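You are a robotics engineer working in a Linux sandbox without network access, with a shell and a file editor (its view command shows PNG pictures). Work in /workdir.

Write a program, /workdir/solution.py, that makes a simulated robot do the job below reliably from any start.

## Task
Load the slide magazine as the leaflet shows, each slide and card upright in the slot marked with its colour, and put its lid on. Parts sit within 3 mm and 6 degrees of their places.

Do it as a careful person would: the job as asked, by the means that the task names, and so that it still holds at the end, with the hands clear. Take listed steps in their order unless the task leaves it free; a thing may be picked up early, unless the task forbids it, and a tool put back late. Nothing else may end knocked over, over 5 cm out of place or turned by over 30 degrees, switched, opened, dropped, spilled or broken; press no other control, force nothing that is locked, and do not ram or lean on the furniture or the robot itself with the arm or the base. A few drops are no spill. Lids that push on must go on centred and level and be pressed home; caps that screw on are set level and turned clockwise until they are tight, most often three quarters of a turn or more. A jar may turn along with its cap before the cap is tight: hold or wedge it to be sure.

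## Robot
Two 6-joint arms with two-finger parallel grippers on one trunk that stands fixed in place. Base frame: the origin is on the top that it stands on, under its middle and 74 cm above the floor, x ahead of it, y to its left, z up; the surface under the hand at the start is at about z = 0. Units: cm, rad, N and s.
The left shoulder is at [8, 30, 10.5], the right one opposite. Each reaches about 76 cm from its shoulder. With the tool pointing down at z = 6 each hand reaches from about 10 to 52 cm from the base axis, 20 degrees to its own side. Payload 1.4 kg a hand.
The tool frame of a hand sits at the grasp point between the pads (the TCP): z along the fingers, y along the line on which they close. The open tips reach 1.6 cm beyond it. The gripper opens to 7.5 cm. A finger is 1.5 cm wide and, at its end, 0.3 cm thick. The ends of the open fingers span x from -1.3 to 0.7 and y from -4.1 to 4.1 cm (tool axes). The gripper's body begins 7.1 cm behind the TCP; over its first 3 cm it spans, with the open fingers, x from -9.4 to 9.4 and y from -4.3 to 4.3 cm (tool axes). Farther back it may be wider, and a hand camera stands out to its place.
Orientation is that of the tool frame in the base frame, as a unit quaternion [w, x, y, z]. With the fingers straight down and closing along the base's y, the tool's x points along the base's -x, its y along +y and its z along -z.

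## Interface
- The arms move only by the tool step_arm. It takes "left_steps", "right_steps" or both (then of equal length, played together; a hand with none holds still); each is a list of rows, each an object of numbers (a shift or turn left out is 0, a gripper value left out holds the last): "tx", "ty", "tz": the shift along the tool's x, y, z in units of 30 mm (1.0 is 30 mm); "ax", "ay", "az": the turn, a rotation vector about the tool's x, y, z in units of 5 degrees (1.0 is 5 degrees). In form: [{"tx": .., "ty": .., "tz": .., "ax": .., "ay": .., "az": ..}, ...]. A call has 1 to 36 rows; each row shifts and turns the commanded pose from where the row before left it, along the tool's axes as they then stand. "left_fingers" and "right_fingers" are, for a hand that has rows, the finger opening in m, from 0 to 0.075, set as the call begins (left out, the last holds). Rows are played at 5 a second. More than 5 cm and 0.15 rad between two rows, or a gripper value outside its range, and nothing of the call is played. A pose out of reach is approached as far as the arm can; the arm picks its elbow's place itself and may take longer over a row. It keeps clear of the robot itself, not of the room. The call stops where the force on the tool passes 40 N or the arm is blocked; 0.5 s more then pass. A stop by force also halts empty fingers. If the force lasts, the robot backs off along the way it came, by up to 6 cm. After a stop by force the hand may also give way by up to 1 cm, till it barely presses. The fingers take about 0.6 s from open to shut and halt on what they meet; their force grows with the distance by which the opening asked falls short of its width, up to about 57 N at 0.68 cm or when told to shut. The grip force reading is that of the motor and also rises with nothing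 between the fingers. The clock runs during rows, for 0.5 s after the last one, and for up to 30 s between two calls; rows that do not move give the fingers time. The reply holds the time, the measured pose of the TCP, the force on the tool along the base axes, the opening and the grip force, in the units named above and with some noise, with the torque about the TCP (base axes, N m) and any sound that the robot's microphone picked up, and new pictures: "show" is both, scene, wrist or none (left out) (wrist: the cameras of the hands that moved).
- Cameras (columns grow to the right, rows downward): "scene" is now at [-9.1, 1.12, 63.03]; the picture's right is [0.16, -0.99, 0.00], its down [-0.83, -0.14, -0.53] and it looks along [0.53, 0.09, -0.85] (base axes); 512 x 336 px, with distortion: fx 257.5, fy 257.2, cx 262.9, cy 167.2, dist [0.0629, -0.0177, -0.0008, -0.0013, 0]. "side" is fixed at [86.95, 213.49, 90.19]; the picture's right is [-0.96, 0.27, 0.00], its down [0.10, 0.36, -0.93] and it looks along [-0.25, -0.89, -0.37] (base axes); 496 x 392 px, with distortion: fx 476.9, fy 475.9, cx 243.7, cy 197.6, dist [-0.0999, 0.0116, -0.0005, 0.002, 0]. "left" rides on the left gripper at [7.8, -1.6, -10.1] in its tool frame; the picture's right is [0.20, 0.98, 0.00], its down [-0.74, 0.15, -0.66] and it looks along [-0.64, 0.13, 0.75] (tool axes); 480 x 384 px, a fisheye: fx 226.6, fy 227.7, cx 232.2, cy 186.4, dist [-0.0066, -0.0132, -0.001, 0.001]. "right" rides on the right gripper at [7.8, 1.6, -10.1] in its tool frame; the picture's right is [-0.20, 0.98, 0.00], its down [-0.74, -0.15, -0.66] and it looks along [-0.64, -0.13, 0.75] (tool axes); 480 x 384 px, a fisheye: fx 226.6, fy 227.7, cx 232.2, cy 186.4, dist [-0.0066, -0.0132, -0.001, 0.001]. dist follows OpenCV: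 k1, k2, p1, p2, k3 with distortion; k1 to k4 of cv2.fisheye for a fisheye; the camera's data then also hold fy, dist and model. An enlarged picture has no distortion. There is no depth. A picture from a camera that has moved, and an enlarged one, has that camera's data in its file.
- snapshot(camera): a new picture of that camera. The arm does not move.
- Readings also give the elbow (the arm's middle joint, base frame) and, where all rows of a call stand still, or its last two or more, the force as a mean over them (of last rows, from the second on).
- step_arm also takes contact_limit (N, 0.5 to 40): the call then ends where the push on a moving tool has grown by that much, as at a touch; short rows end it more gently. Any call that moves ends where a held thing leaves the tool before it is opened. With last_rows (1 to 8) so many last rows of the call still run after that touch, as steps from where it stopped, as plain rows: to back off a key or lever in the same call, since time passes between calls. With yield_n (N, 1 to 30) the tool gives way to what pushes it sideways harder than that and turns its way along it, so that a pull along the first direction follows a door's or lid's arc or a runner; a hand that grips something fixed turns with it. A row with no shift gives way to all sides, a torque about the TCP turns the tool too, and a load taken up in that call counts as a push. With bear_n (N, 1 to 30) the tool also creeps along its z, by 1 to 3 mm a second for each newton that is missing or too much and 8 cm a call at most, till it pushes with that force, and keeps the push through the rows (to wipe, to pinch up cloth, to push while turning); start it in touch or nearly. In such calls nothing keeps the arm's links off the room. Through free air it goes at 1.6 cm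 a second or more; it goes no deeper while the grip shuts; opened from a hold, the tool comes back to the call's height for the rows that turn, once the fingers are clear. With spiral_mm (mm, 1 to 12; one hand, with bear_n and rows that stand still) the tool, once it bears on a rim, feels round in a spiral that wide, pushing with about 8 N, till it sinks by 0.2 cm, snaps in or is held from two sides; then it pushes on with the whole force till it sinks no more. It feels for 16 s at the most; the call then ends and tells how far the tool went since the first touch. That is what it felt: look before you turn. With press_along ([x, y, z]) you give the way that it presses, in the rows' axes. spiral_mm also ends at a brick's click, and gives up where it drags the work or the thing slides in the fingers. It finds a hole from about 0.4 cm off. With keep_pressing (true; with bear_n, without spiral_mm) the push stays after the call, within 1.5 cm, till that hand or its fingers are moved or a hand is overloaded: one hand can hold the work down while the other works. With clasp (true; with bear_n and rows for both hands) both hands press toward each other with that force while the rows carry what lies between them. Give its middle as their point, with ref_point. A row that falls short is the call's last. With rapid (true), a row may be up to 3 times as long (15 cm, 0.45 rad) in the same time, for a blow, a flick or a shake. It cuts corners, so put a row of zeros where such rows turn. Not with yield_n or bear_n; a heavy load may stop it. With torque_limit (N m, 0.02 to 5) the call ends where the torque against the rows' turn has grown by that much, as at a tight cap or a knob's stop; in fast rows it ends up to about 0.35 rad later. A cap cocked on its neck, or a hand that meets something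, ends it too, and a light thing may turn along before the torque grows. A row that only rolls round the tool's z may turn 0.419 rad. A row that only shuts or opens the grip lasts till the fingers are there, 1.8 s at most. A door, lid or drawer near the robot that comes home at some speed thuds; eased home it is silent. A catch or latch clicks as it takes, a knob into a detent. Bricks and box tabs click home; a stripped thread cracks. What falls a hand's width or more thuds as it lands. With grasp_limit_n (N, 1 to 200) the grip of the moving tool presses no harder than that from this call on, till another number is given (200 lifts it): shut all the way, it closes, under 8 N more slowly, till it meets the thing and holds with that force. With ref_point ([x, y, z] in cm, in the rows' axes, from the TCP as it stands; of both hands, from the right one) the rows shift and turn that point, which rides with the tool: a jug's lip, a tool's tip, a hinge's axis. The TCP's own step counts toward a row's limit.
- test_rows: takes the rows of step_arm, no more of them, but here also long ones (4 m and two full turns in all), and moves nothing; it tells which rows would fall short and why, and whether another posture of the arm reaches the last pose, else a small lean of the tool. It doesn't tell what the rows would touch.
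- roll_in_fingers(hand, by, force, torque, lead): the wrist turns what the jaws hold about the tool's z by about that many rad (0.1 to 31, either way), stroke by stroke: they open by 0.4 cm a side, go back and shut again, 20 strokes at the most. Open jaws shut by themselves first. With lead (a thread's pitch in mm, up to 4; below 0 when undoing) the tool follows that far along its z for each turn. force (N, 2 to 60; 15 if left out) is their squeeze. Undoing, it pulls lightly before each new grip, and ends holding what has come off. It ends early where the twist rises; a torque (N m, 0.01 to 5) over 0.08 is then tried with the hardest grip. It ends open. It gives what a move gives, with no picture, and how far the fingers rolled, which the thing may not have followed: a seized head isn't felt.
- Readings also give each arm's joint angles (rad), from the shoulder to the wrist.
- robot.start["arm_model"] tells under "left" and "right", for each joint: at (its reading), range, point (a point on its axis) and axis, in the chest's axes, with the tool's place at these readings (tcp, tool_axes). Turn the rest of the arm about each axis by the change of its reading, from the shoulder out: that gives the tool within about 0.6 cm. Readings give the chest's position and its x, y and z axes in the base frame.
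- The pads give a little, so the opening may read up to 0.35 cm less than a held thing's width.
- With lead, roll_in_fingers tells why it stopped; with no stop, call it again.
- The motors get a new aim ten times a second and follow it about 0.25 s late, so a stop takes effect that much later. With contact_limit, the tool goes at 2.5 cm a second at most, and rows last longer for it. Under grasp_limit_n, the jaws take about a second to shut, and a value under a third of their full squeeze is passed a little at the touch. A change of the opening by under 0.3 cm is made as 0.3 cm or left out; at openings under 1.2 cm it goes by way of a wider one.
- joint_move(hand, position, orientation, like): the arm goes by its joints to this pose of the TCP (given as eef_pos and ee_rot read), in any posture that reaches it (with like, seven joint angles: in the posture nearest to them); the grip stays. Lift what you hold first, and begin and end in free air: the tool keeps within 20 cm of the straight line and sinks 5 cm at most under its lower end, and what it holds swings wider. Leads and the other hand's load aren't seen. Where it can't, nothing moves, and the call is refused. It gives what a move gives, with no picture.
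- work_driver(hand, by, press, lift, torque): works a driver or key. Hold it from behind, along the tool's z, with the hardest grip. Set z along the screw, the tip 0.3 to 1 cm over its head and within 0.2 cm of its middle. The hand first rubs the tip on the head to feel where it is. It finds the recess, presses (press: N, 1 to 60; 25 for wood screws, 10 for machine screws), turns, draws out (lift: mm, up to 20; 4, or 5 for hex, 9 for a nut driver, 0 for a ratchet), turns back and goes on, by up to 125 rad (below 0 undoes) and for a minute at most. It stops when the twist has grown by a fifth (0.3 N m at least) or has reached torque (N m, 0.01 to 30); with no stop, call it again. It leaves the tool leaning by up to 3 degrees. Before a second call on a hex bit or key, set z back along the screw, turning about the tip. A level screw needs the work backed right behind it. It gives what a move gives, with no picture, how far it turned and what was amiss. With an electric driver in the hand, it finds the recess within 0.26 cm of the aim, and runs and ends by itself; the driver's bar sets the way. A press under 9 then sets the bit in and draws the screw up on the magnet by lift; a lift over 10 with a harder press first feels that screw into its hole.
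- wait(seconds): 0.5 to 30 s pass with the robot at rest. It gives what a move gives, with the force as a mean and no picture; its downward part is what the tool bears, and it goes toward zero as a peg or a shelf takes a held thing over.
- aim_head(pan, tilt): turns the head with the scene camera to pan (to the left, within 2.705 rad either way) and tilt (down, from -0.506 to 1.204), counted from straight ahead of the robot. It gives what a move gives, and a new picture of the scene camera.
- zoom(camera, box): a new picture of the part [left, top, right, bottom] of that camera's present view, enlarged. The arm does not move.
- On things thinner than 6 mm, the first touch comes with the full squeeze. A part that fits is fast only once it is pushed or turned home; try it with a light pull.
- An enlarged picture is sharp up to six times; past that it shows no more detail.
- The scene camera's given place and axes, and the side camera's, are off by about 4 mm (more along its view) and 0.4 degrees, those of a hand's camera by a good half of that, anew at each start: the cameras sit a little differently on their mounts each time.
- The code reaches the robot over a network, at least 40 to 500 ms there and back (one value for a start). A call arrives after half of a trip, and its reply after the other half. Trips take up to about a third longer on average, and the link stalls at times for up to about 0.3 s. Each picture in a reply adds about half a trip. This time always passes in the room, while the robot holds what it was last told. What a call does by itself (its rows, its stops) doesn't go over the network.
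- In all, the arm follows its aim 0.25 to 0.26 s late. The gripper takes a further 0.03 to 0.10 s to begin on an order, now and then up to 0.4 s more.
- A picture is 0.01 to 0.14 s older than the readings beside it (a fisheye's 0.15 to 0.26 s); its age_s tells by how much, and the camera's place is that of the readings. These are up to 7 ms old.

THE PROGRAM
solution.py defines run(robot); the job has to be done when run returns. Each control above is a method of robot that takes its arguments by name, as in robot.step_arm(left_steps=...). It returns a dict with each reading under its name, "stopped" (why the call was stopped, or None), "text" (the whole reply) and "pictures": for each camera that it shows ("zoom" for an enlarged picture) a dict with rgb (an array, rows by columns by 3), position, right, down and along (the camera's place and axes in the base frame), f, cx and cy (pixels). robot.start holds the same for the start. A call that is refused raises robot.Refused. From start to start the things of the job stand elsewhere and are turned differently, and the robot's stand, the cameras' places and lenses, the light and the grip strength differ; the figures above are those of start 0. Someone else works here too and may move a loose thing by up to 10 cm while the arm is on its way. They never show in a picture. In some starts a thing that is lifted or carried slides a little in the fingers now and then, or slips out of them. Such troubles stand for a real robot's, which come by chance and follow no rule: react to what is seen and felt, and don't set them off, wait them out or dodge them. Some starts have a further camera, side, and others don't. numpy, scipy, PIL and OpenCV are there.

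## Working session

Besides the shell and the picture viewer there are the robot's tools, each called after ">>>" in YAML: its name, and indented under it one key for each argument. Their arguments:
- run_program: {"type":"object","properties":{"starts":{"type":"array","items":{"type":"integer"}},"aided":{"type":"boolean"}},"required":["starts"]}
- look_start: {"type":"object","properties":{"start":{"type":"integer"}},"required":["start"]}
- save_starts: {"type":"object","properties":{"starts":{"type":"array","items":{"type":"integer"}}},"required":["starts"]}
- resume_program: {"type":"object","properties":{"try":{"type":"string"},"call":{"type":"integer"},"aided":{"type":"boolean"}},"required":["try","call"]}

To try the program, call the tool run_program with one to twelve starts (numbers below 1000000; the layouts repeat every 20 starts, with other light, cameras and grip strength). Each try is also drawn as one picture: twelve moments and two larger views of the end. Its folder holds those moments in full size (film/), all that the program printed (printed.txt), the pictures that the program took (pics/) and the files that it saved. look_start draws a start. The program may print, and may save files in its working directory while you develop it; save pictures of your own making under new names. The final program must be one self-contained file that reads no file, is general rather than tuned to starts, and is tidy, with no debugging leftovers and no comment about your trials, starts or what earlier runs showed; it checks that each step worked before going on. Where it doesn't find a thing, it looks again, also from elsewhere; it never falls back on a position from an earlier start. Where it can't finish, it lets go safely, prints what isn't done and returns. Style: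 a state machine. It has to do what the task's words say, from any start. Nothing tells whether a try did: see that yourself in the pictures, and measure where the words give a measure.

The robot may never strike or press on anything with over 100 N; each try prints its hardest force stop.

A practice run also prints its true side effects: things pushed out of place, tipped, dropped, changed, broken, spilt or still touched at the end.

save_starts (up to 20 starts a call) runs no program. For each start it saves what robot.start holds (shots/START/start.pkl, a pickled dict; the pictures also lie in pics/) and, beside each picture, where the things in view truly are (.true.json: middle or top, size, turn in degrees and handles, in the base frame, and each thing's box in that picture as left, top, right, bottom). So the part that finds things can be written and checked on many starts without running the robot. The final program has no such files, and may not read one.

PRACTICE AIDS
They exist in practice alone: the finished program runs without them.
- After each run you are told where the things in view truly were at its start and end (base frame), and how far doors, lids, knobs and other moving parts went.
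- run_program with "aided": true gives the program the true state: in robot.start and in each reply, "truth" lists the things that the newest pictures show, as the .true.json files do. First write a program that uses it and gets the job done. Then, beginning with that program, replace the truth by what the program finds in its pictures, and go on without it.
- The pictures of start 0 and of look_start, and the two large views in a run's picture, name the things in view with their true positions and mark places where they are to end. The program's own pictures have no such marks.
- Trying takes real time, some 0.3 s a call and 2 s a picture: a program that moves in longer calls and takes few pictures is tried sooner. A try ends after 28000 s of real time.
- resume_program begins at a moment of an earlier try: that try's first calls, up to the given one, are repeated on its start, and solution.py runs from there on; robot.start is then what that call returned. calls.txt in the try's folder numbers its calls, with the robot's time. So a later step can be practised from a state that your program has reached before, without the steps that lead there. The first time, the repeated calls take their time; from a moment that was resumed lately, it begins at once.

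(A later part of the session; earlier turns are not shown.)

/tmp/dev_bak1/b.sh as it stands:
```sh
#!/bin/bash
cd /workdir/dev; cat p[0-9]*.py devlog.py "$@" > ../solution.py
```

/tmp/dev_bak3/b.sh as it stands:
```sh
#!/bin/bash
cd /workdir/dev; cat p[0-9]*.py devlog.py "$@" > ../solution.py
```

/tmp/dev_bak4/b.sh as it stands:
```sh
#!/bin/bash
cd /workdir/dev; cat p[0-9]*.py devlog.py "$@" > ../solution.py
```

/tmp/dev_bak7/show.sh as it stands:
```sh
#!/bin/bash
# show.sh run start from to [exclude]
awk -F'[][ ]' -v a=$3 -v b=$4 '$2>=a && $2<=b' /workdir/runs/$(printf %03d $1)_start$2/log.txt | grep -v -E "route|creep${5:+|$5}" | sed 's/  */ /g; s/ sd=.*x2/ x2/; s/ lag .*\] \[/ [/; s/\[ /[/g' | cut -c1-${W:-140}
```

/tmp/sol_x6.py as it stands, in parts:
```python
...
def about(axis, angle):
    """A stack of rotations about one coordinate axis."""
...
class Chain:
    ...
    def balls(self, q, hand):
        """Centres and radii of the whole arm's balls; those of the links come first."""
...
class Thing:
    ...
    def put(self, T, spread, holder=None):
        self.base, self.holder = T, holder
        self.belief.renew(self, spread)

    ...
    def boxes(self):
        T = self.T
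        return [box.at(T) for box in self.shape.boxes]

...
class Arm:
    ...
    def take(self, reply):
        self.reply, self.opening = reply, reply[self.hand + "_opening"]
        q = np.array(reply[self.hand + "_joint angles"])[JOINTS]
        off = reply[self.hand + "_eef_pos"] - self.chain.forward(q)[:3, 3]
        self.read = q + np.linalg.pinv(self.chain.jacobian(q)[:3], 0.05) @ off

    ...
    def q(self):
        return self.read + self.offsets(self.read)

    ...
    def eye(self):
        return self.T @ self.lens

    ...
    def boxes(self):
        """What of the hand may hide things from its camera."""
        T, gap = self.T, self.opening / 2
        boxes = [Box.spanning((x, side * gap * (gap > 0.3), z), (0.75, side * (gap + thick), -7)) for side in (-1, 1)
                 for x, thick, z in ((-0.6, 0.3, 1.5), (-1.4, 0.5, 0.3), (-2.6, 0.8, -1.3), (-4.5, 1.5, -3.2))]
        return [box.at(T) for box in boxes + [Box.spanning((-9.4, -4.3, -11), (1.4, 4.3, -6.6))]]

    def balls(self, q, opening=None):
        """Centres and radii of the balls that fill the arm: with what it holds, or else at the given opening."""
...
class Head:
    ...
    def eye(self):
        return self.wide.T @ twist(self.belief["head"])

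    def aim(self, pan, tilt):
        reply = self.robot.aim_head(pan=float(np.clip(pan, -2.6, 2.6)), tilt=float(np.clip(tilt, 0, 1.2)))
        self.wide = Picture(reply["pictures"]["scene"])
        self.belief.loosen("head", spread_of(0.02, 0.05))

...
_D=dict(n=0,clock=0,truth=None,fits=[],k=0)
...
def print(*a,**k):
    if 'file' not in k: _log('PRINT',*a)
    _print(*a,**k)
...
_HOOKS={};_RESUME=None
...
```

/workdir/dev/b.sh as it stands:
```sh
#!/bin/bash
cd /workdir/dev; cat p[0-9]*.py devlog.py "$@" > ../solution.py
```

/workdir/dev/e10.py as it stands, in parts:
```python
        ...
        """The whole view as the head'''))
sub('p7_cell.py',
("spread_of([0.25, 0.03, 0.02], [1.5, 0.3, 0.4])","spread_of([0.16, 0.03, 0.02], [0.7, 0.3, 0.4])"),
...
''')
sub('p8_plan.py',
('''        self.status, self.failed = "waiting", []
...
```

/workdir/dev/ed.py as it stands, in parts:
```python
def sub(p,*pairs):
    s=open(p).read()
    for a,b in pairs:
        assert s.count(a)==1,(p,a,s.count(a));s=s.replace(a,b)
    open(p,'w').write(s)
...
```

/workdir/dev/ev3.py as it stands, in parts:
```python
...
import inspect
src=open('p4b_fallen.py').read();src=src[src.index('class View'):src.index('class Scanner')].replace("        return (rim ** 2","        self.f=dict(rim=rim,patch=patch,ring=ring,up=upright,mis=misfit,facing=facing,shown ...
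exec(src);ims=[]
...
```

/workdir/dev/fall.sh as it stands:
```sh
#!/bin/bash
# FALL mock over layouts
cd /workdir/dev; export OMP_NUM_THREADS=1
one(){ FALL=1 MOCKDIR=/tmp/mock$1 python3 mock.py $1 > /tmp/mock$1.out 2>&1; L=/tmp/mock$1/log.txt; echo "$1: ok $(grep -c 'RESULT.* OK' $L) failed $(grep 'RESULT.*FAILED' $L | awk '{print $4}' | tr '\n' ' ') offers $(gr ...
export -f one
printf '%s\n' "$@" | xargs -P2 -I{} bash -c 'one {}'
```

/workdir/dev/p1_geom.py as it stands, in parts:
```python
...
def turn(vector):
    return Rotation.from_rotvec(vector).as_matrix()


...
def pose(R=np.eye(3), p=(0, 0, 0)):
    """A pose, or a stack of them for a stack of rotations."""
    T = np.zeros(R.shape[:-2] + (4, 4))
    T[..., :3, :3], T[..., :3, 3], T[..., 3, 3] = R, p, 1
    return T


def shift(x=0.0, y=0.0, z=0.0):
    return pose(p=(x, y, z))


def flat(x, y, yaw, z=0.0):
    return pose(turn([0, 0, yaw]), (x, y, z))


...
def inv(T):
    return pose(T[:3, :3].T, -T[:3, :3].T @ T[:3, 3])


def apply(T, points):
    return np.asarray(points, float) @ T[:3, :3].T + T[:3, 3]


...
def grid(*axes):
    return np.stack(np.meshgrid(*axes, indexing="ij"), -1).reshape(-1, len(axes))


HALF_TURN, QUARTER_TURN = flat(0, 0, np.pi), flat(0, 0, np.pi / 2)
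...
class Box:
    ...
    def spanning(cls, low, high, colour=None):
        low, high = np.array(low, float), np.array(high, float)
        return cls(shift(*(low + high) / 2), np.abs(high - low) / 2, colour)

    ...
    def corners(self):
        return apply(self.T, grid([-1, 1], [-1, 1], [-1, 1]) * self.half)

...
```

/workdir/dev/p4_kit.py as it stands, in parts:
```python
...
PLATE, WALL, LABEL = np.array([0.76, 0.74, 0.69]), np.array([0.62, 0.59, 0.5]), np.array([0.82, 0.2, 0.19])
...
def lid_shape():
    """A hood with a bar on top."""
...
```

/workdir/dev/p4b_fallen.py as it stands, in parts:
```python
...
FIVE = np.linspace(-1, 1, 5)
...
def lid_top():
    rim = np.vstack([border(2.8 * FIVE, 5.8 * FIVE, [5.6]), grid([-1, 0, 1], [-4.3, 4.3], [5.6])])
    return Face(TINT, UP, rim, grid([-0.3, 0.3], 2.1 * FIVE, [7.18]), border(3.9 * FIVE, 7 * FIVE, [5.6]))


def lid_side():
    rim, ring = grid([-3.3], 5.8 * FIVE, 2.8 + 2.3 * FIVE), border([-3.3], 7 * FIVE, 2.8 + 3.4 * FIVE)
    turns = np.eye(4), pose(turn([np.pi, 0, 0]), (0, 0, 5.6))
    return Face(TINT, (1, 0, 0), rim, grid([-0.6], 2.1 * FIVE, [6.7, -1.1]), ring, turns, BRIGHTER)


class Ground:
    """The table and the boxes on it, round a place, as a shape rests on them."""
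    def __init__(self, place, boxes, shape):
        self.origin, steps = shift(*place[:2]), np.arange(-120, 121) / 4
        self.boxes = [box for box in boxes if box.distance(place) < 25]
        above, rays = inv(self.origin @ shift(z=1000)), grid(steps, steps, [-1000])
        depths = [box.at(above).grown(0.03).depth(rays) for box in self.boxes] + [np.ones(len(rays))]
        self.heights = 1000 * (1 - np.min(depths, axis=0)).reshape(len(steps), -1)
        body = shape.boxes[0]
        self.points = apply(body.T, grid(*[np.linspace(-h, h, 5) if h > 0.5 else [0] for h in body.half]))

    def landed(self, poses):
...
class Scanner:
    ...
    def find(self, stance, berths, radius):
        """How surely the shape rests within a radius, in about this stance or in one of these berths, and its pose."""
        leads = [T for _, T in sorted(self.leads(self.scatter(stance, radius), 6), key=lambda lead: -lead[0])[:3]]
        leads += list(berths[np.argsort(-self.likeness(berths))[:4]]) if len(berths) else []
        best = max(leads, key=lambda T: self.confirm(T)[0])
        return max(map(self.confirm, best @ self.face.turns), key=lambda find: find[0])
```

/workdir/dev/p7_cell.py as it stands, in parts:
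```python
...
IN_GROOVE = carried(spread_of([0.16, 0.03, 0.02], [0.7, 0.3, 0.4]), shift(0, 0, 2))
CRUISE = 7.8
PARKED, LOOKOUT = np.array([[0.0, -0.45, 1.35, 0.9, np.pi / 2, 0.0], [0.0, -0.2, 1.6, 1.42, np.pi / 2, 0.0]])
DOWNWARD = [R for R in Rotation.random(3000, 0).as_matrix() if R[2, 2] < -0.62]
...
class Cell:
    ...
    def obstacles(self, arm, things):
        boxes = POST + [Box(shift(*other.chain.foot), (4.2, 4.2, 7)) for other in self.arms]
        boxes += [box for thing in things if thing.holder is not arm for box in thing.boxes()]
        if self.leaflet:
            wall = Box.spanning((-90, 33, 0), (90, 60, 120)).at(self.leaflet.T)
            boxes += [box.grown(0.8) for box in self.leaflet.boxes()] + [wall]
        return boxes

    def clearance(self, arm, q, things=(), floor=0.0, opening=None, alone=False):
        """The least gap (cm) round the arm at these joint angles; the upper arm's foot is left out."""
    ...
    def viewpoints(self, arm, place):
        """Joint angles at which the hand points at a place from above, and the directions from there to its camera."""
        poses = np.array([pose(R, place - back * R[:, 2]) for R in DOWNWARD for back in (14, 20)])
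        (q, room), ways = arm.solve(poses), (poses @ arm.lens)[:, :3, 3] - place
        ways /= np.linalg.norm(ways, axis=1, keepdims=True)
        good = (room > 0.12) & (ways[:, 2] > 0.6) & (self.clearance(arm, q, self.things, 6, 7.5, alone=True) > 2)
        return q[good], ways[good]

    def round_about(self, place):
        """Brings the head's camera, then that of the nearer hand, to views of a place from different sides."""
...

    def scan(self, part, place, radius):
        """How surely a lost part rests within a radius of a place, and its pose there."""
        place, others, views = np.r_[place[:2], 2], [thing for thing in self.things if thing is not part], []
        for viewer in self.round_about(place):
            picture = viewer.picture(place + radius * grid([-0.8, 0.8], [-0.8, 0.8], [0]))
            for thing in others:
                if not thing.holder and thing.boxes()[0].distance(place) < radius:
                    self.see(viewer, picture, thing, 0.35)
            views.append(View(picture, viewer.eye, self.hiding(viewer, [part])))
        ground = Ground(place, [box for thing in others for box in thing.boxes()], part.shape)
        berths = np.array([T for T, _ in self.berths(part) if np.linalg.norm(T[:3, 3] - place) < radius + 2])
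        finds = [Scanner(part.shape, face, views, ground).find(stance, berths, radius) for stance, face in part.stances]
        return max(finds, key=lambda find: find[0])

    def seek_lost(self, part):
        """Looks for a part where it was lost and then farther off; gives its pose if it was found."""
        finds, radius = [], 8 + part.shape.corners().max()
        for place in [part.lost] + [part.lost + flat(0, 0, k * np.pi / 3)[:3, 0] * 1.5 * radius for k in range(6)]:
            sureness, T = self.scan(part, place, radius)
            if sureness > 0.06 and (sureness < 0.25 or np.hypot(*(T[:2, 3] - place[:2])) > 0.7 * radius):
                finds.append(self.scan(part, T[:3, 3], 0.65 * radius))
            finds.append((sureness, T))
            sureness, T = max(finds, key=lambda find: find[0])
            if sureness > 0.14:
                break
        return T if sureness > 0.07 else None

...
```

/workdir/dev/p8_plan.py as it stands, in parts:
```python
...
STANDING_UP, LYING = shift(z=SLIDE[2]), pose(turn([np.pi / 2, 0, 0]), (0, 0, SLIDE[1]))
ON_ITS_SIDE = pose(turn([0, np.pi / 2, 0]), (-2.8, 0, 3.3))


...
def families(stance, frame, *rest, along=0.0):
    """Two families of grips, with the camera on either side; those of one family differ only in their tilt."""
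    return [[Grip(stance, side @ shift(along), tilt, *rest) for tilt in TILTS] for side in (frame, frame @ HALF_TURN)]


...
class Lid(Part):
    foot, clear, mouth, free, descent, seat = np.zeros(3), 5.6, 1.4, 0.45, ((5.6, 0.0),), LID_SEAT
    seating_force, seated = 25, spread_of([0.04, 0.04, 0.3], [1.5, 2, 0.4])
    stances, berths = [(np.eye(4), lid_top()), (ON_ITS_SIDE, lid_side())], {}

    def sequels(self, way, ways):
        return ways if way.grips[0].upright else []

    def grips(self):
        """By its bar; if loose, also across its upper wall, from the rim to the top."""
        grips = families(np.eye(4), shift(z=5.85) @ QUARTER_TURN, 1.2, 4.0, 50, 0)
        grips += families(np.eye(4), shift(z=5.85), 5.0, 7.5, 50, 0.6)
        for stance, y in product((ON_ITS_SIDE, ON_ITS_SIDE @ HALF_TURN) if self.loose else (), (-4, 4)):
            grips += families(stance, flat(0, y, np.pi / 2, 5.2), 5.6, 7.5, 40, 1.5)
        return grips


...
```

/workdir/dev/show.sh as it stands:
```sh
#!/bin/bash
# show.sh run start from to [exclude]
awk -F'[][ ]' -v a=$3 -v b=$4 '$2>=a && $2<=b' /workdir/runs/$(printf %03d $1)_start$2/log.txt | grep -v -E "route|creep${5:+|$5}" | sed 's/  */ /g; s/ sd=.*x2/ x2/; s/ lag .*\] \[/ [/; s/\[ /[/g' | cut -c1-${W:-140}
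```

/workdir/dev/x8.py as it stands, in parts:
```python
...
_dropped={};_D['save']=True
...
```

View /workdir/v/a.png

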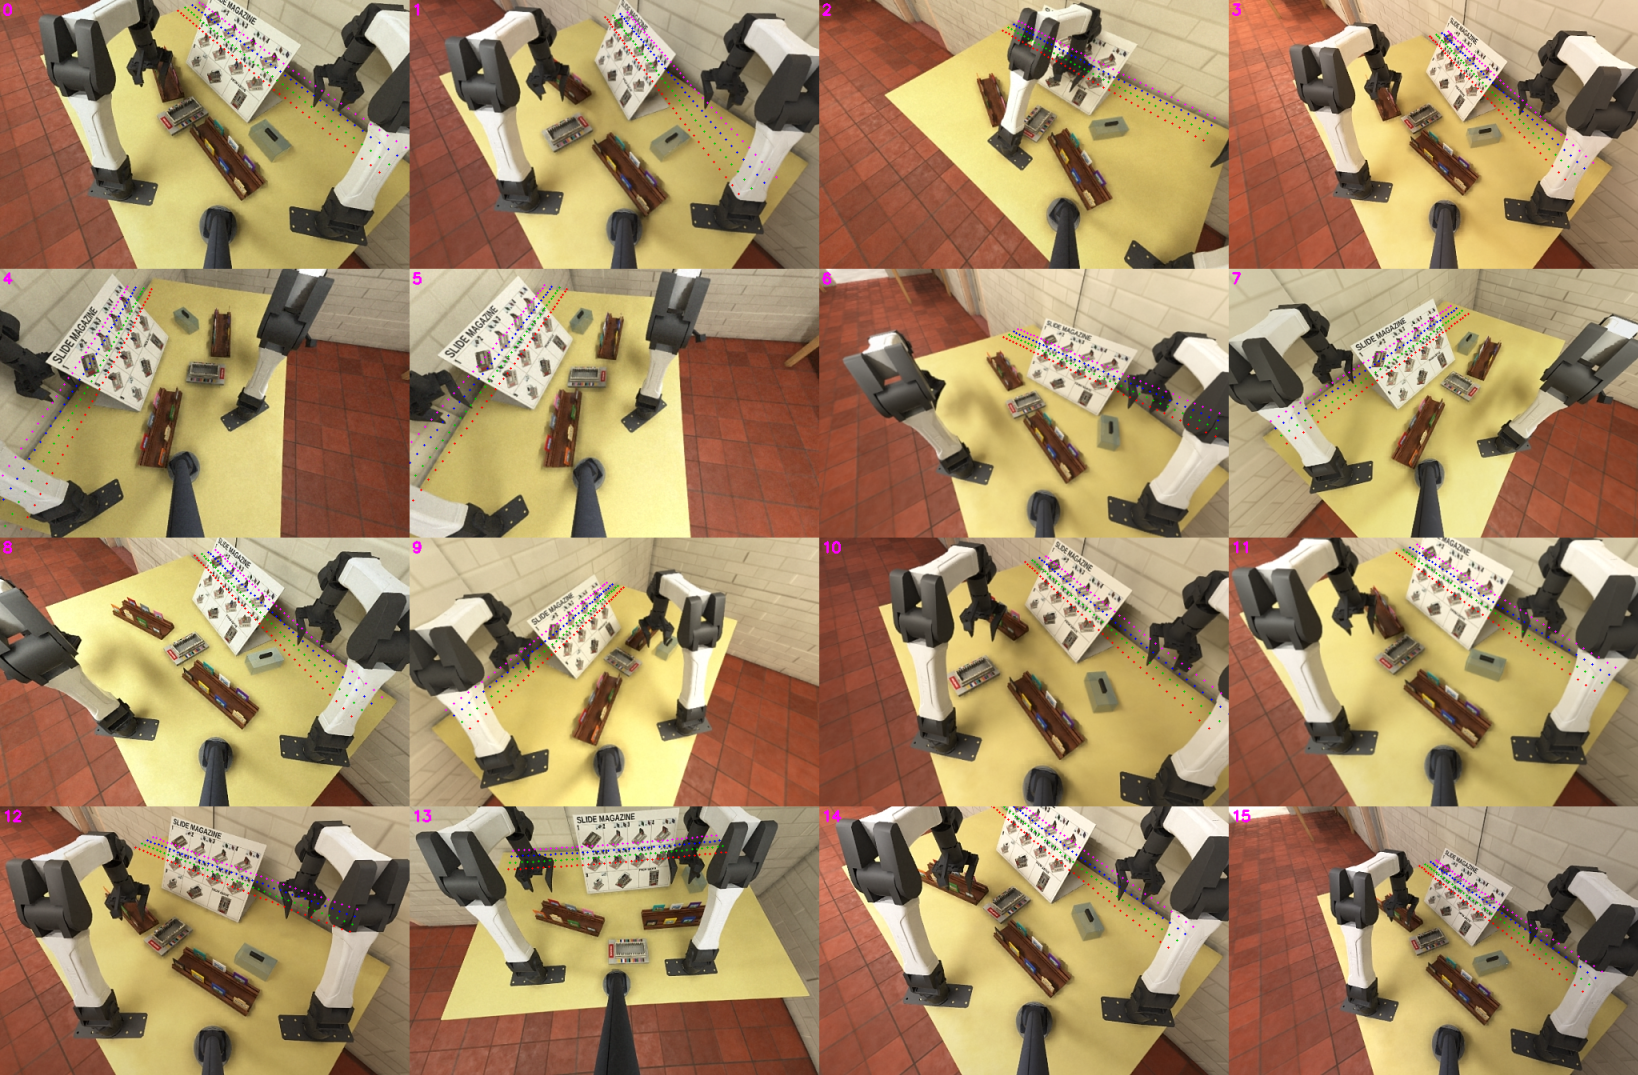

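```bash
cd /workdir/dev; python3 - <<'EOF'
from ed import *
sub('p4b_fallen.py',('''        body = shape.boxes[0]
        self.points = apply(body.T, grid(*[np.linspace(-h, h, 5) if h > 0.5 else [0] for h in body.half]))
''','''        self.points = np.vstack([apply(box.T, grid(*[h * FIVE if h > 0.5 else [0] for h in box.half]))
                                 for box in shape.boxes])
'''))
sub('p7_cell.py',('''        good = (room > 0.12) & (ways[:, 2] > 0.6) & (self.clearance(arm, q, self.things, 6, 7.5, alone=True) > 2)
        return q[good], ways[good]
''','''        good = (room > 0.12) & (ways[:, 2] > 0.6) & (self.clearance(arm, q, self.things, 6, 7.5, alone=True) > 2)
        good &= apply(inv(self.leaflet.T), arm.balls(q)[0])[..., 1].max(1) < WALL - 13
        return q[good], ways[good]
'''),
('''Box.spanning((-90, 33, 0), (90, 60, 120))''','''Box.spanning((-90, WALL, 0), (90, 60, 120))'''),
('''CRUISE = 7.8
''','''CRUISE, WALL, REACH = 7.8, 33, 70
'''),
('''        ground = Ground(place, [box for thing in others for box in thing.boxes()], part.shape)
''','''        ground = Ground(place, self.obstacles(self.head, others), part.shape)
'''),
('''        return max(finds, key=lambda find: find[0])

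''','''        return max(((sureness * self.in_reach(T[:3, 3]), T) for sureness, T in finds), key=lambda find: find[0])

'''),
('''    def scan(self, part, place, radius):
''','''    def in_reach(self, place):
        near = min(np.hypot(*(place - arm.chain.foot)[:2]) for arm in self.arms)
        return near < REACH and apply(inv(self.leaflet.T), place)[1] < WALL - 8

    def scan(self, part, place, radius):
'''),
('''        for place in [part.lost] + [part.lost + flat(0, 0, k * np.pi / 3)[:3, 0] * 1.5 * radius for k in range(6)]:
''','''        ring = part.lost + about(2, np.arange(6) * np.pi / 3)[:, 0] * 1.5 * radius
        for place in [part.lost, *filter(self.in_reach, ring)]:
'''))
sub('p8_plan.py',('''ON_ITS_SIDE = pose(turn([0, np.pi / 2, 0]), (-2.8, 0, 3.3))
''','''ON_ITS_SIDE, UPSIDE_DOWN = pose(turn([0, np.pi / 2, 0]), (-2.8, 0, 3.3)), pose(turn([0, np.pi, 0]), (0, 0, 7.18))
KEELED_OVER = shift(0.6) @ pose(turn([0, 0.53, 0])) @ shift(-0.6) @ UPSIDE_DOWN
'''),
('''    stances, berths = [(np.eye(4), lid_top()), (ON_ITS_SIDE, lid_side())], {}
''','''    stances = [(stance, lid_top()) for stance in (np.eye(4), UPSIDE_DOWN, KEELED_OVER)] + [(ON_ITS_SIDE, lid_side())]
    berths = {}
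'''),
('''        """By its bar; if loose, also across its upper wall, from the rim to the top."""
''','''        """By its bar; if loose, also across a wall from the rim to the top, or by a wall at the rim."""
'''),
('''        for stance, y in product((ON_ITS_SIDE, ON_ITS_SIDE @ HALF_TURN) if self.loose else (), (-4, 4)):
            grips += families(stance, flat(0, y, np.pi / 2, 5.2), 5.6, 7.5, 40, 1.5)
''','''        for way in (np.eye(4), HALF_TURN) if self.loose else ():
            for y in (-4, 4):
                grips += families(ON_ITS_SIDE @ way, flat(0, y, np.pi / 2, 5.2), 5.6, 7.5, 40, 1.5)
            for frame in (flat(3.2, 0, np.pi / 2, 5.7), shift(0, 6.25, 5.7)):
                grips += [family[:19] for family in families(UPSIDE_DOWN @ way, frame, 0.22, 3.0, 30, 2)]
'''))
EOF
grep -n "def apply" -A4 p1_geom.py; grep -n "def flat" -A4 p1_geom.py;  grep -n "def levelled" -A5 p1_geom.py; python3 - <<'EOF'
from lib import *
c=lid_shape().corners()
for T in (UPSIDE_DOWN,KEELED_OVER): print(np.sort(np.round(apply(T,c)[:,2],2))[:6], apply(T,[0,0,3.6]))
EOF
grep -n -B2 -A12 "class Box" p1_geom.py | head -60; grep -n -A25 "^class Shape" p3_fit.py p4_kit.py | head -50
```

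```text
42:def apply(T, points):
43-    return np.asarray(points, float) @ T[:3, :3].T + T[:3, 3]
44-
45-
46-def heading(T):
26:def flat(x, y, yaw, z=0.0):
27-    return pose(turn([0, 0, yaw]), (x, y, z))
28-
29-
30-def twist(v):
50:def levelled(T, z=0.0):
51-    return flat(T[0, 3], T[1, 3], heading(T), z)
52-
53-
54-def apart(A, B):
55-    """Distance (cm) and angle (rad) between two poses."""
[0.   0.   0.   0.   1.58 1.58] [0.   0.   3.58]
[0.   0.   0.   0.   0.61 0.61] [1.89212512 0.         3.39216932]
157-
158-
159:class Box:
160-    """A box about the origin of T, with half sizes, and its colour where that is known."""
161-
162-    def __init__(self, T, half, colour=None):
163-        self.T, self.half, self.colour = T, np.asarray(half, float), colour
164-
165-    @classmethod
166-    def spanning(cls, low, high, colour=None):
167-        low, high = np.array(low, float), np.array(high, float)
168-        return cls(shift(*(low + high) / 2), np.abs(high - low) / 2, colour)
169-
170-    def at(self, T):
171-        return Box(T @ self.T, self.half, self.colour)
p3_fit.py:4:class Shape:
p3_fit.py-5-    """What a thing looks like: short pieces of its edges, spots of known colour, and its solid boxes."""
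p3_fit.py-6-
p3_fit.py-7-    def __init__(self, boxes=(), ground=None):
p3_fit.py-8-        self.edges, self.spots, self.boxes, self.ground = np.zeros((0, 13)), np.zeros((0, 9)), list(boxes), ground
p3_fit.py-9-
p3_fit.py-10-    def line(self, a, b, weight=1.0, piece=0.7, across=(0, 0, 0), step=(0, 0, 0)):
p3_fit.py-11-        """An edge; step is the change of colour when it is crossed along across, where that is known."""
p3_fit.py-12-        a, b = np.array(a, float), np.array(b, float)
p3_fit.py-13-        n = max(1, round(np.linalg.norm(b - a) / piece))
p3_fit.py-14-        rows = [np.r_[a + (b - a) * (i + 0.5) / n, (b - a) * 0.4 / n, across, step, weight] for i in range(n)]
p3_fit.py-15-        self.edges = np.vstack([self.edges, rows])
p3_fit.py-16-
p3_fit.py-17-    def outline(self, box, weight=1.0, piece=0.7, axes=(0, 1, 2)):
p3_fit.py-18-        corners = box.corners()
p3_fit.py-19-        for axis in axes:
p3_fit.py-20-            bit = 4 >> axis
p3_fit.py-21-            for i in range(8):
p3_fit.py-22-                if not i & bit:
p3_fit.py-23-                    self.line(corners[i], corners[i | bit], weight, piece)
p3_fit.py-24-
p3_fit.py-25-    def sticker(self, x0, x1, y0, y1, z, step):
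p3_fit.py-26-        """The rim of a flat coloured patch that faces up."""
p3_fit.py-27-        for a, b, across in (((x0, y0), (x1, y0), (0, 1)), ((x0, y1), (x1, y1), (0, -1)),
p3_fit.py-28-                             ((x0, y0), (x0, y1), (1, 0)), ((x1, y0), (x1, y1), (-1, 0))):
p3_fit.py-29-            self.line((*a, z), (*b, z), min(1.0, 2 * np.linalg.norm(step)), 0.75, (*across, 0), step)
```

```bash
cd /workdir/dev; W=190 ./show.sh 36 13 131 162 | head -60; echo ...;  W=190 ./show.sh 36 13 190 199
```

```text
[131 404s] #70 lid s=0.79 c=0.00 n=74 d=[0.17 -0.09 0.05 0.63 0.1 -2.55] x2=12
[131 404s] #71 W lid s=0.79 c=0.00 n=72 d=[0.17 -0.09 0.05 0.65 0.09 -2.59] x2=3
[131 404s] CHOOSE right lid op=5.54
[131 404s] OFFER right lid op=5.54 taker=[0. 0.6 7.61 113.44 113.44 -25.15] w=1.2 up=True at=[35.26 -5.95 13.13 -34.9 -3.83 60.98] cost=1.63 q=[0.33 -0.39 2.73 -0.7 1.13 0.96] [0.92 -0.13 1.
[133 413s] #72 lid s=0.80 c=0.00 n=72 d=[-0. -0. 0.01 0.14 0.12 -0.2 ] x2=1
[133 413s] #73 W lid s=0.80 c=0.00 n=72 d=[-0.01 -0. 0.01 0.15 0.11 -0.22] x2=1
[135 418s] #74 lid s=0.74 c=0.87 n=131 d=[1.28 -1.12 -1.22 0.66 -0.13 1.53] x2=6
[137 421s] #75 lid s=0.63 c=0.83 n=125 d=[0.34 -0.06 0.14 0.25 0.01 0. ] x2=2
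[139 424s] #76 lid s=0.77 c=0.91 n=100 d=[-0.03 -0.09 -0.12 0.32 0.29 -0.06] x2=2
[139 424s] TAKE_OVER right lid op=5.54 off=[-0.2 0.32 -1.29 1.56 2.37 0.35]
[141 427s] #77 lid s=0.67 c=0.89 n=94 d=[-0.04 -0.09 0. 0.18 0.18 0.02] x2=2
[143 430s] #78 lid s=0.57 c=0.89 n=87 d=[-0. -0.15 0.05 0.12 0.21 0.13] x2=4
[144 432s] nudge [-0.86 -0.07 -0.61 0.22 1.51 -0.33] -> [-0.26 -0.34 -0.09 -0.88 0.29 -0.23] [-6 2 -2 -29 -1 -6] [0.1, -0.6, 0.6]
[145 433s] nudge [-0.26 -0.34 -0.09 -0.88 0.29 -0.23] -> [-0.31 -0.23 -0.14 -0.39 0.06 0.05] [4 -2 0 5 15 -2] [0.0, -1.6, -1.0]
[146 434s] nudge [-0.31 -0.23 -0.14 -0.39 0.06 0.05] -> [-0.3 -0.23 -0.14 -0.33 -0.03 0.42] [3 0 0 0 9 4] [-0.1, -0.4, -0.5]
[150 442s] #79 lid s=0.63 c=0.84 n=79 d=[-0.03 0.11 -0.17 0.52 0.23 -0.4 ] x2=4
[150 442s] #80 W lid s=0.64 c=0.84 n=79 d=[-0.03 0.11 -0.2 0.76 0.22 -0.46] x2=2
[150 442s] CHOOSE left lid op=1.16
[151 447s] TUNE left lid op=1.16 off=[22.66 0.14 8.94 -33.85 -1.31 63.45]
[153 451s] #81 magazine s=0.36 c=-0.09 n=23 d=[-0.09 -0.08 0.01 -0.07 0.07 0.13] x2=0
[153 451s] #82 W magazine s=0.14 c=0.42 n=32 d=[-1.58 -0.59 -0.06 -0.28 -0.03 14.96] x2=8
[153 451s] PRINT Trouble: the magazine isn't where it was
[153 451s] RECOVER left lid op=1.14 off=[-0.62 3.03 10.42 0.28 1.09 0.09]
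[155 458s] SEARCH left lid op=1.13 off=[25.82 36.54 36.63 -38.14 -40.34 85.57]
[156 458s] #83 magazine s=0.82 c=0.94 n=225 d=[0. 0. 0.01 -0.06 0.07 0. ] x2=0
[156 458s] #84 W magazine s=0.82 c=0.94 n=225 d=[0. 0. 0.01 -0.06 0.08 0. ] x2=0
[157 458s] #85 rack s=0.76 c=0.94 n=332 d=[-0. -0. -0. -0.01 -0.04 -0. ] x2=0
[157 458s] #86 W rack s=0.76 c=0.94 n=332 d=[-0. -0. -0. -0.02 -0.04 -0. ] x2=0
[158 458s] #87 rack s=0.77 c=0.96 n=336 d=[0. -0.02 -0.01 0.01 0.04 -0.18] x2=2
[158 458s] #88 W rack s=0.78 c=0.96 n=336 d=[-0. -0.04 -0. -0.06 0.02 -0.2 ] x2=0
[158 458s] CHOOSE left lid op=1.13 off=[25.83 36.54 36.62 -38.15 -40.33 85.56]
[158 458s] TUNE left lid op=1.13 off=[25.83 36.54 36.62 -38.15 -40.33 85.56]
[160 478s] #89 magazine s=0.44 c=0.81 n=39 d=[0.45 -1.47 -0.26 -1.51 -0.56 0.04] x2=5
[160 478s] #90 W magazine s=0.59 c=0.81 n=39 d=[0.36 -1.56 0.25 0.25 -0.14 0.31] x2=3
[162 481s] #91 magazine s=0.54 c=0.90 n=75 d=[-0.18 0.14 0.13 -0.2 0.3 0.12] x2=5
[162 481s] #92 W magazine s=0.54 c=0.92 n=75 d=[-0.2 0.15 0.1 -0.17 0.33 0.13] x2=1
[162 481s] CHOOSE left lid op=1.13 off=[0.07 -1.79 8.58 0.09 0.22 -0.13]
[162 481s] CARRY left lid op=1.13 off=[0.07 -1.79 8.58 0.09 0.22 -0.13]
[162 481s] RESULT lid held again 3
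...
[190 591s] #113 rack s=0.62 c=0.94 n=104 d=[0.07 -0.07 0.27 -0.23 -0.41 -0.18] x2=2
[190 591s] SCAN [13. -33.] 10 sure 0.20 [13.79 -35.26 7.42 -18.35 148.17 13.13]
[190 591s] FOUND lid [15.5 -34.5 4.4] up [0.48 0.22 -0.85] n [-0.27 0.96 0.1 ] None snap [0. 0.] truth ([16.8, -35.2, 3.4], -157.0, 150)
[190 591s] CHOOSE left lid op=7.5
[190 591s] APPROACH left lid op=7.5 grip=[-3.24 5.42 2.8 88.44 19.61 19.61] cost=4.26 q=[1.22 0.7 1.69 -0.47 1.14 0.96]
[192 614s] #114 lid s=0.54 c=0.00 n=51 d=[-0.03 -0.07 0.1 0.25 2.01 1.98] x2=1
[192 614s] #115 W lid s=0.67 c=0.00 n=61 d=[1.14 -0.43 0.13 -0.88 2.01 -9.28] x2=7
[194 618s] #116 lid s=0.60 c=0.00 n=34 d=[-0.09 0.05 0.18 0.05 0.52 0.09] x2=2
[194 618s] #117 W lid s=0.83 c=0.00 n=54 d=[0.12 0.56 -0.14 3.19 0.56 4.98] x2=3
[194 618s] GRASP left lid op=7.49
[195 621s] nudge [1.26 0.19 1.71 -1.45 -1.37 6.47] -> [0.77 0.47 1.55 -1.63 -1.72 2.12] [-17 10 -12 5 -92 -27] [-0.9, 3.5, 3.4]
[196 623s] nudge [0.77 0.47 1.55 -1.63 -1.72 2.12] -> [0.72 0.56 1.66 -1.94 -0.78 -0.62] [-17 12 -20 7 -67 2] [-1.2, 2.7, 3.2]
[197 625s] nudge [0.72 0.56 1.66 -1.94 -0.78 -0.62] -> [0.81 0.34 1.78 -2.7 -0.95 0.54] [6 3 5 -25 28 8] [1.7, -1.5, 3.5]
[198 629s] PRINT Trouble: the fingers missed the lid
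[198 629s] RECOVER left lid op=0.0
```

```bash
cd /workdir/dev; for n in 4 11 13; do ls ../runs/036_start$n/cp | sort -n | tr '\n' ' '; echo; done; cat > x9.py <<'EOF'
# practice: go on from a part that has just been dropped
def _after_drop(j):
    r=_D['robot'].start;part=next(p for p in j.parts if p.status!='done')
    for a in j.arms: a.take(r);a.aim=a.read;a.in_step=False;a.held=None
    if isinstance(part.holder,Arm): part.put(*part.origin)
    part.lost=np.r_[_LOST,2.];j.troubles=0;_dropped.update({k:99 for k in range(15)});_D['n']=_N
    j.head.aim(0,1.0);_HOOKS.update(choose=_cho2)
    return j.recover
_HOOKS.update(choose=_after_drop)
EOF
mk(){ ( cat x8.py; echo "_RESUME='/workdir/runs/036_start$1/cp/$2.pkl';_N=$3;_LOST=$4"; cat x9.py ) > /tmp/x9_$1.py; }
mk 4 130 141 "[43.2,-34.3]"; mk 11 54 66 "[39.2,-0.1]"; mk 13 162 165 "[15.3,-10.6]"; ./b.sh /tmp/x9_4.py; ./fall.sh 2 >/dev/null; ./b.sh x8.py; ./fall.sh 2;  ./b.sh /tmp/x9_4.py
```

```text
22.pkl 26.pkl 28.pkl 55.pkl 76.pkl 104.pkl 130.pkl 268.pkl 341.pkl 343.pkl 359.pkl 365.pkl 393.pkl 476.pkl 514.pkl 
23.pkl 27.pkl 54.pkl 203.pkl 338.pkl 
22.pkl 26.pkl 28.pkl 51.pkl 77.pkl 93.pkl 121.pkl 131.pkl 150.pkl 158.pkl 162.pkl 190.pkl 214.pkl 238.pkl 272.pkl 274.pkl 307.pkl 331.pkl 333.pkl 362.pkl 
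2: ok 0 failed  offers 0 tb 1 [4 0s] END cpu 0.947776939
```

```bash
cd /workdir/dev; tail -22 /tmp/mock2/log.txt | cut -c1-200
```

```text
    c.magazine=g('Thing')(B,'magazine',g('magazine_shape')(),mag,S);c.lid=g('Lid')(B,'lid',g('lid_shape')(),lid,S)
                                       ~~~~~~~~~~~~~~~~~~~^^
  File "solution.py", line 621, in magazine_shape
    s.paint(grid([-2.4, 0, 2.4], np.linspace(-4, 6, 5), [3.6]), WALL)
    ~~~~~~~^^^^^^^^^^^^^^^^^^^^^^^^^^^^^^^^^^^^^^^^^^^^^^^^^^^^^^^^^^
  File "solution.py", line 342, in paint
    self.spots = np.vstack([self.spots, np.c_[points, np.tile(np.r_[colour, facing], (len(points), 1))]])
                 ~~~~~~~~~^^^^^^^^^^^^^^^^^^^^^^^^^^^^^^^^^^^^^^^^^^^^^^^^^^^^^^^^^^^^^^^^^^^^^^^^^^^^^^^
    return _nx.concatenate(arrs, 0, dtype=dtype, casting=casting)
           ~~~~~~~~~~~~~~~^^^^^^^^^^^^^^^^^^^^^^^^^^^^^^^^^^^^^^^
ValueError: all the input array dimensions except for the concatenation axis must match exactly, but along dimension 1, the array at index 0 has size 9 and the array at index 1 has size 7

[4 0s] PRINT , (len(points), 1))]])
                 ~~~~~~~~~^^^^^^^^^^^^^^^^^^^^^^^^^^^^^^^^^^^^^^^^^^^^^^^^^^^^^^^^^^^^^^^^^^^^^^^^^^^^^^^
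    return _nx.concatenate(arrs, 0, dtype=dtype, casting=casting)
           ~~~~~~~~~~~~~~~^^^^^^^^^^^^^^^^^^^^^^^^^^^^^^^^^^^^^^^
ValueError: all the input array dimensions except for the concatenation axis must match exactly, but along dimension 1, the array at index 0 has size 9 and the array at index 1 has size 7

[4 0s] TRUTH [{'name': 'slide magazine', 'centre': [23.0, 29.5, 1.9], 'size': [10.8, 16.5, 3.8], 'yaw': -85.0, 'tilt': 0, 'foot_top_z': [0.0, 3.8], 'box': [189, 201, 267, 238]}, {'name': 'index card',
[4 0s] END cpu 0.947776939
```

```bash
cd /workdir/dev; sed -i 's/\bWALL\b/BACK_WALL/g' p7_cell.py; cat > lint.py <<'EOF'
import ast,glob,collections,re
src=''.join(open(f).read() for f in sorted(glob.glob('/workdir/dev/p[0-9]*.py')));t=ast.parse(src);c=collections.Counter()
for n in t.body:
    if isinstance(n,(ast.FunctionDef,ast.ClassDef)): c[n.name]+=1
    elif isinstance(n,ast.Assign):
        for x in ast.walk(n.targets[0]):
            if isinstance(x,ast.Name): c[x.id]+=1
    if isinstance(n,ast.ClassDef):
        for m in n.body:
            if isinstance(m,ast.FunctionDef) and not m.name.startswith('__') and len(re.findall(r'\b'+m.name+r'\b',src))<2: print('unused method',n.name,m.name)
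print('dups',[k for k,v in c.items() if v>1],'unused',[k for k in c if len(re.findall(r'\b'+k+r'\b',src))<2])
print('long',[(i+1,len(l)) for i,l in enumerate(src.split('\n')) if len(l)>120],'lines',src.count('\n'))
EOF
python3 lint.py; ./b.sh x8.py; ./fall.sh 2;  ./b.sh /tmp/x9_4.py
```

```text
dups [] unused []
long [] lines 2231
2: ok 1 failed  offers 0 tb 0 [108 0s] END cpu 9.505746659
```

>>> resume_program:
  try: "036_start4"
  call: 141
  aided: true

```text
start 4: the program ran to its end; ended at 2224 s after 377 calls; force stops 0; side effects: none; picture: runs/037_start4/film.png
truly, at the start (base frame, cm): slide magazine middle [30.3, -26.6, 1.9], turned -37.0 degrees; index card middle [55.5, -55.8, 3.8], turned -35.0 degrees; yellow slide middle [42.4, -46.5, 3.3], turned -35.0 degrees; blue slide middle [49.0, -51.2, 3.3], turned -35.0 degrees; white slide middle [49.5, -43.5, 4.5], turned -35.0 degrees; red slide middle [13.8, 7.4, 4.5], turned -38.0 degrees; teal slide middle [43.0, -38.8, 4.5], turned -35.0 degrees; black slide middle [35.9, -41.9, 3.3], turned -35.0 degrees; index card middle [12.9, -0.3, 3.8], turned -38.0 degrees; orange slide middle [6.6, 4.6, 3.3], turned -38.0 degrees; purple slide middle [56.0, -48.1, 4.5], turned -35.0 degrees; green slide middle [19.3, -5.2, 3.3], turned -38.0 degrees; pink slide middle [26.5, -2.4, 4.5], turned -38.0 degrees; grey slide middle [20.1, 2.5, 4.5], turned -38.0 degrees; brown slide middle [25.6, -10.1, 3.3], turned -38.0 degrees; magazine lid middle [62.9, -34.3, 3.6], turned 98.0 degrees
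truly, at the end (base frame, cm): 
Trouble: the lid has moved
Trouble: the lid isn't where it was
Trouble: the lid isn't where it was
Trouble: the fingers missed the lid
Trouble: the left hand doesn't see the lid
Trouble: the fingers missed the lid
Trouble: the left hand doesn't see the lid
Trouble: the left hand doesn't see the lid
The magazine is loaded and its lid is on.
```

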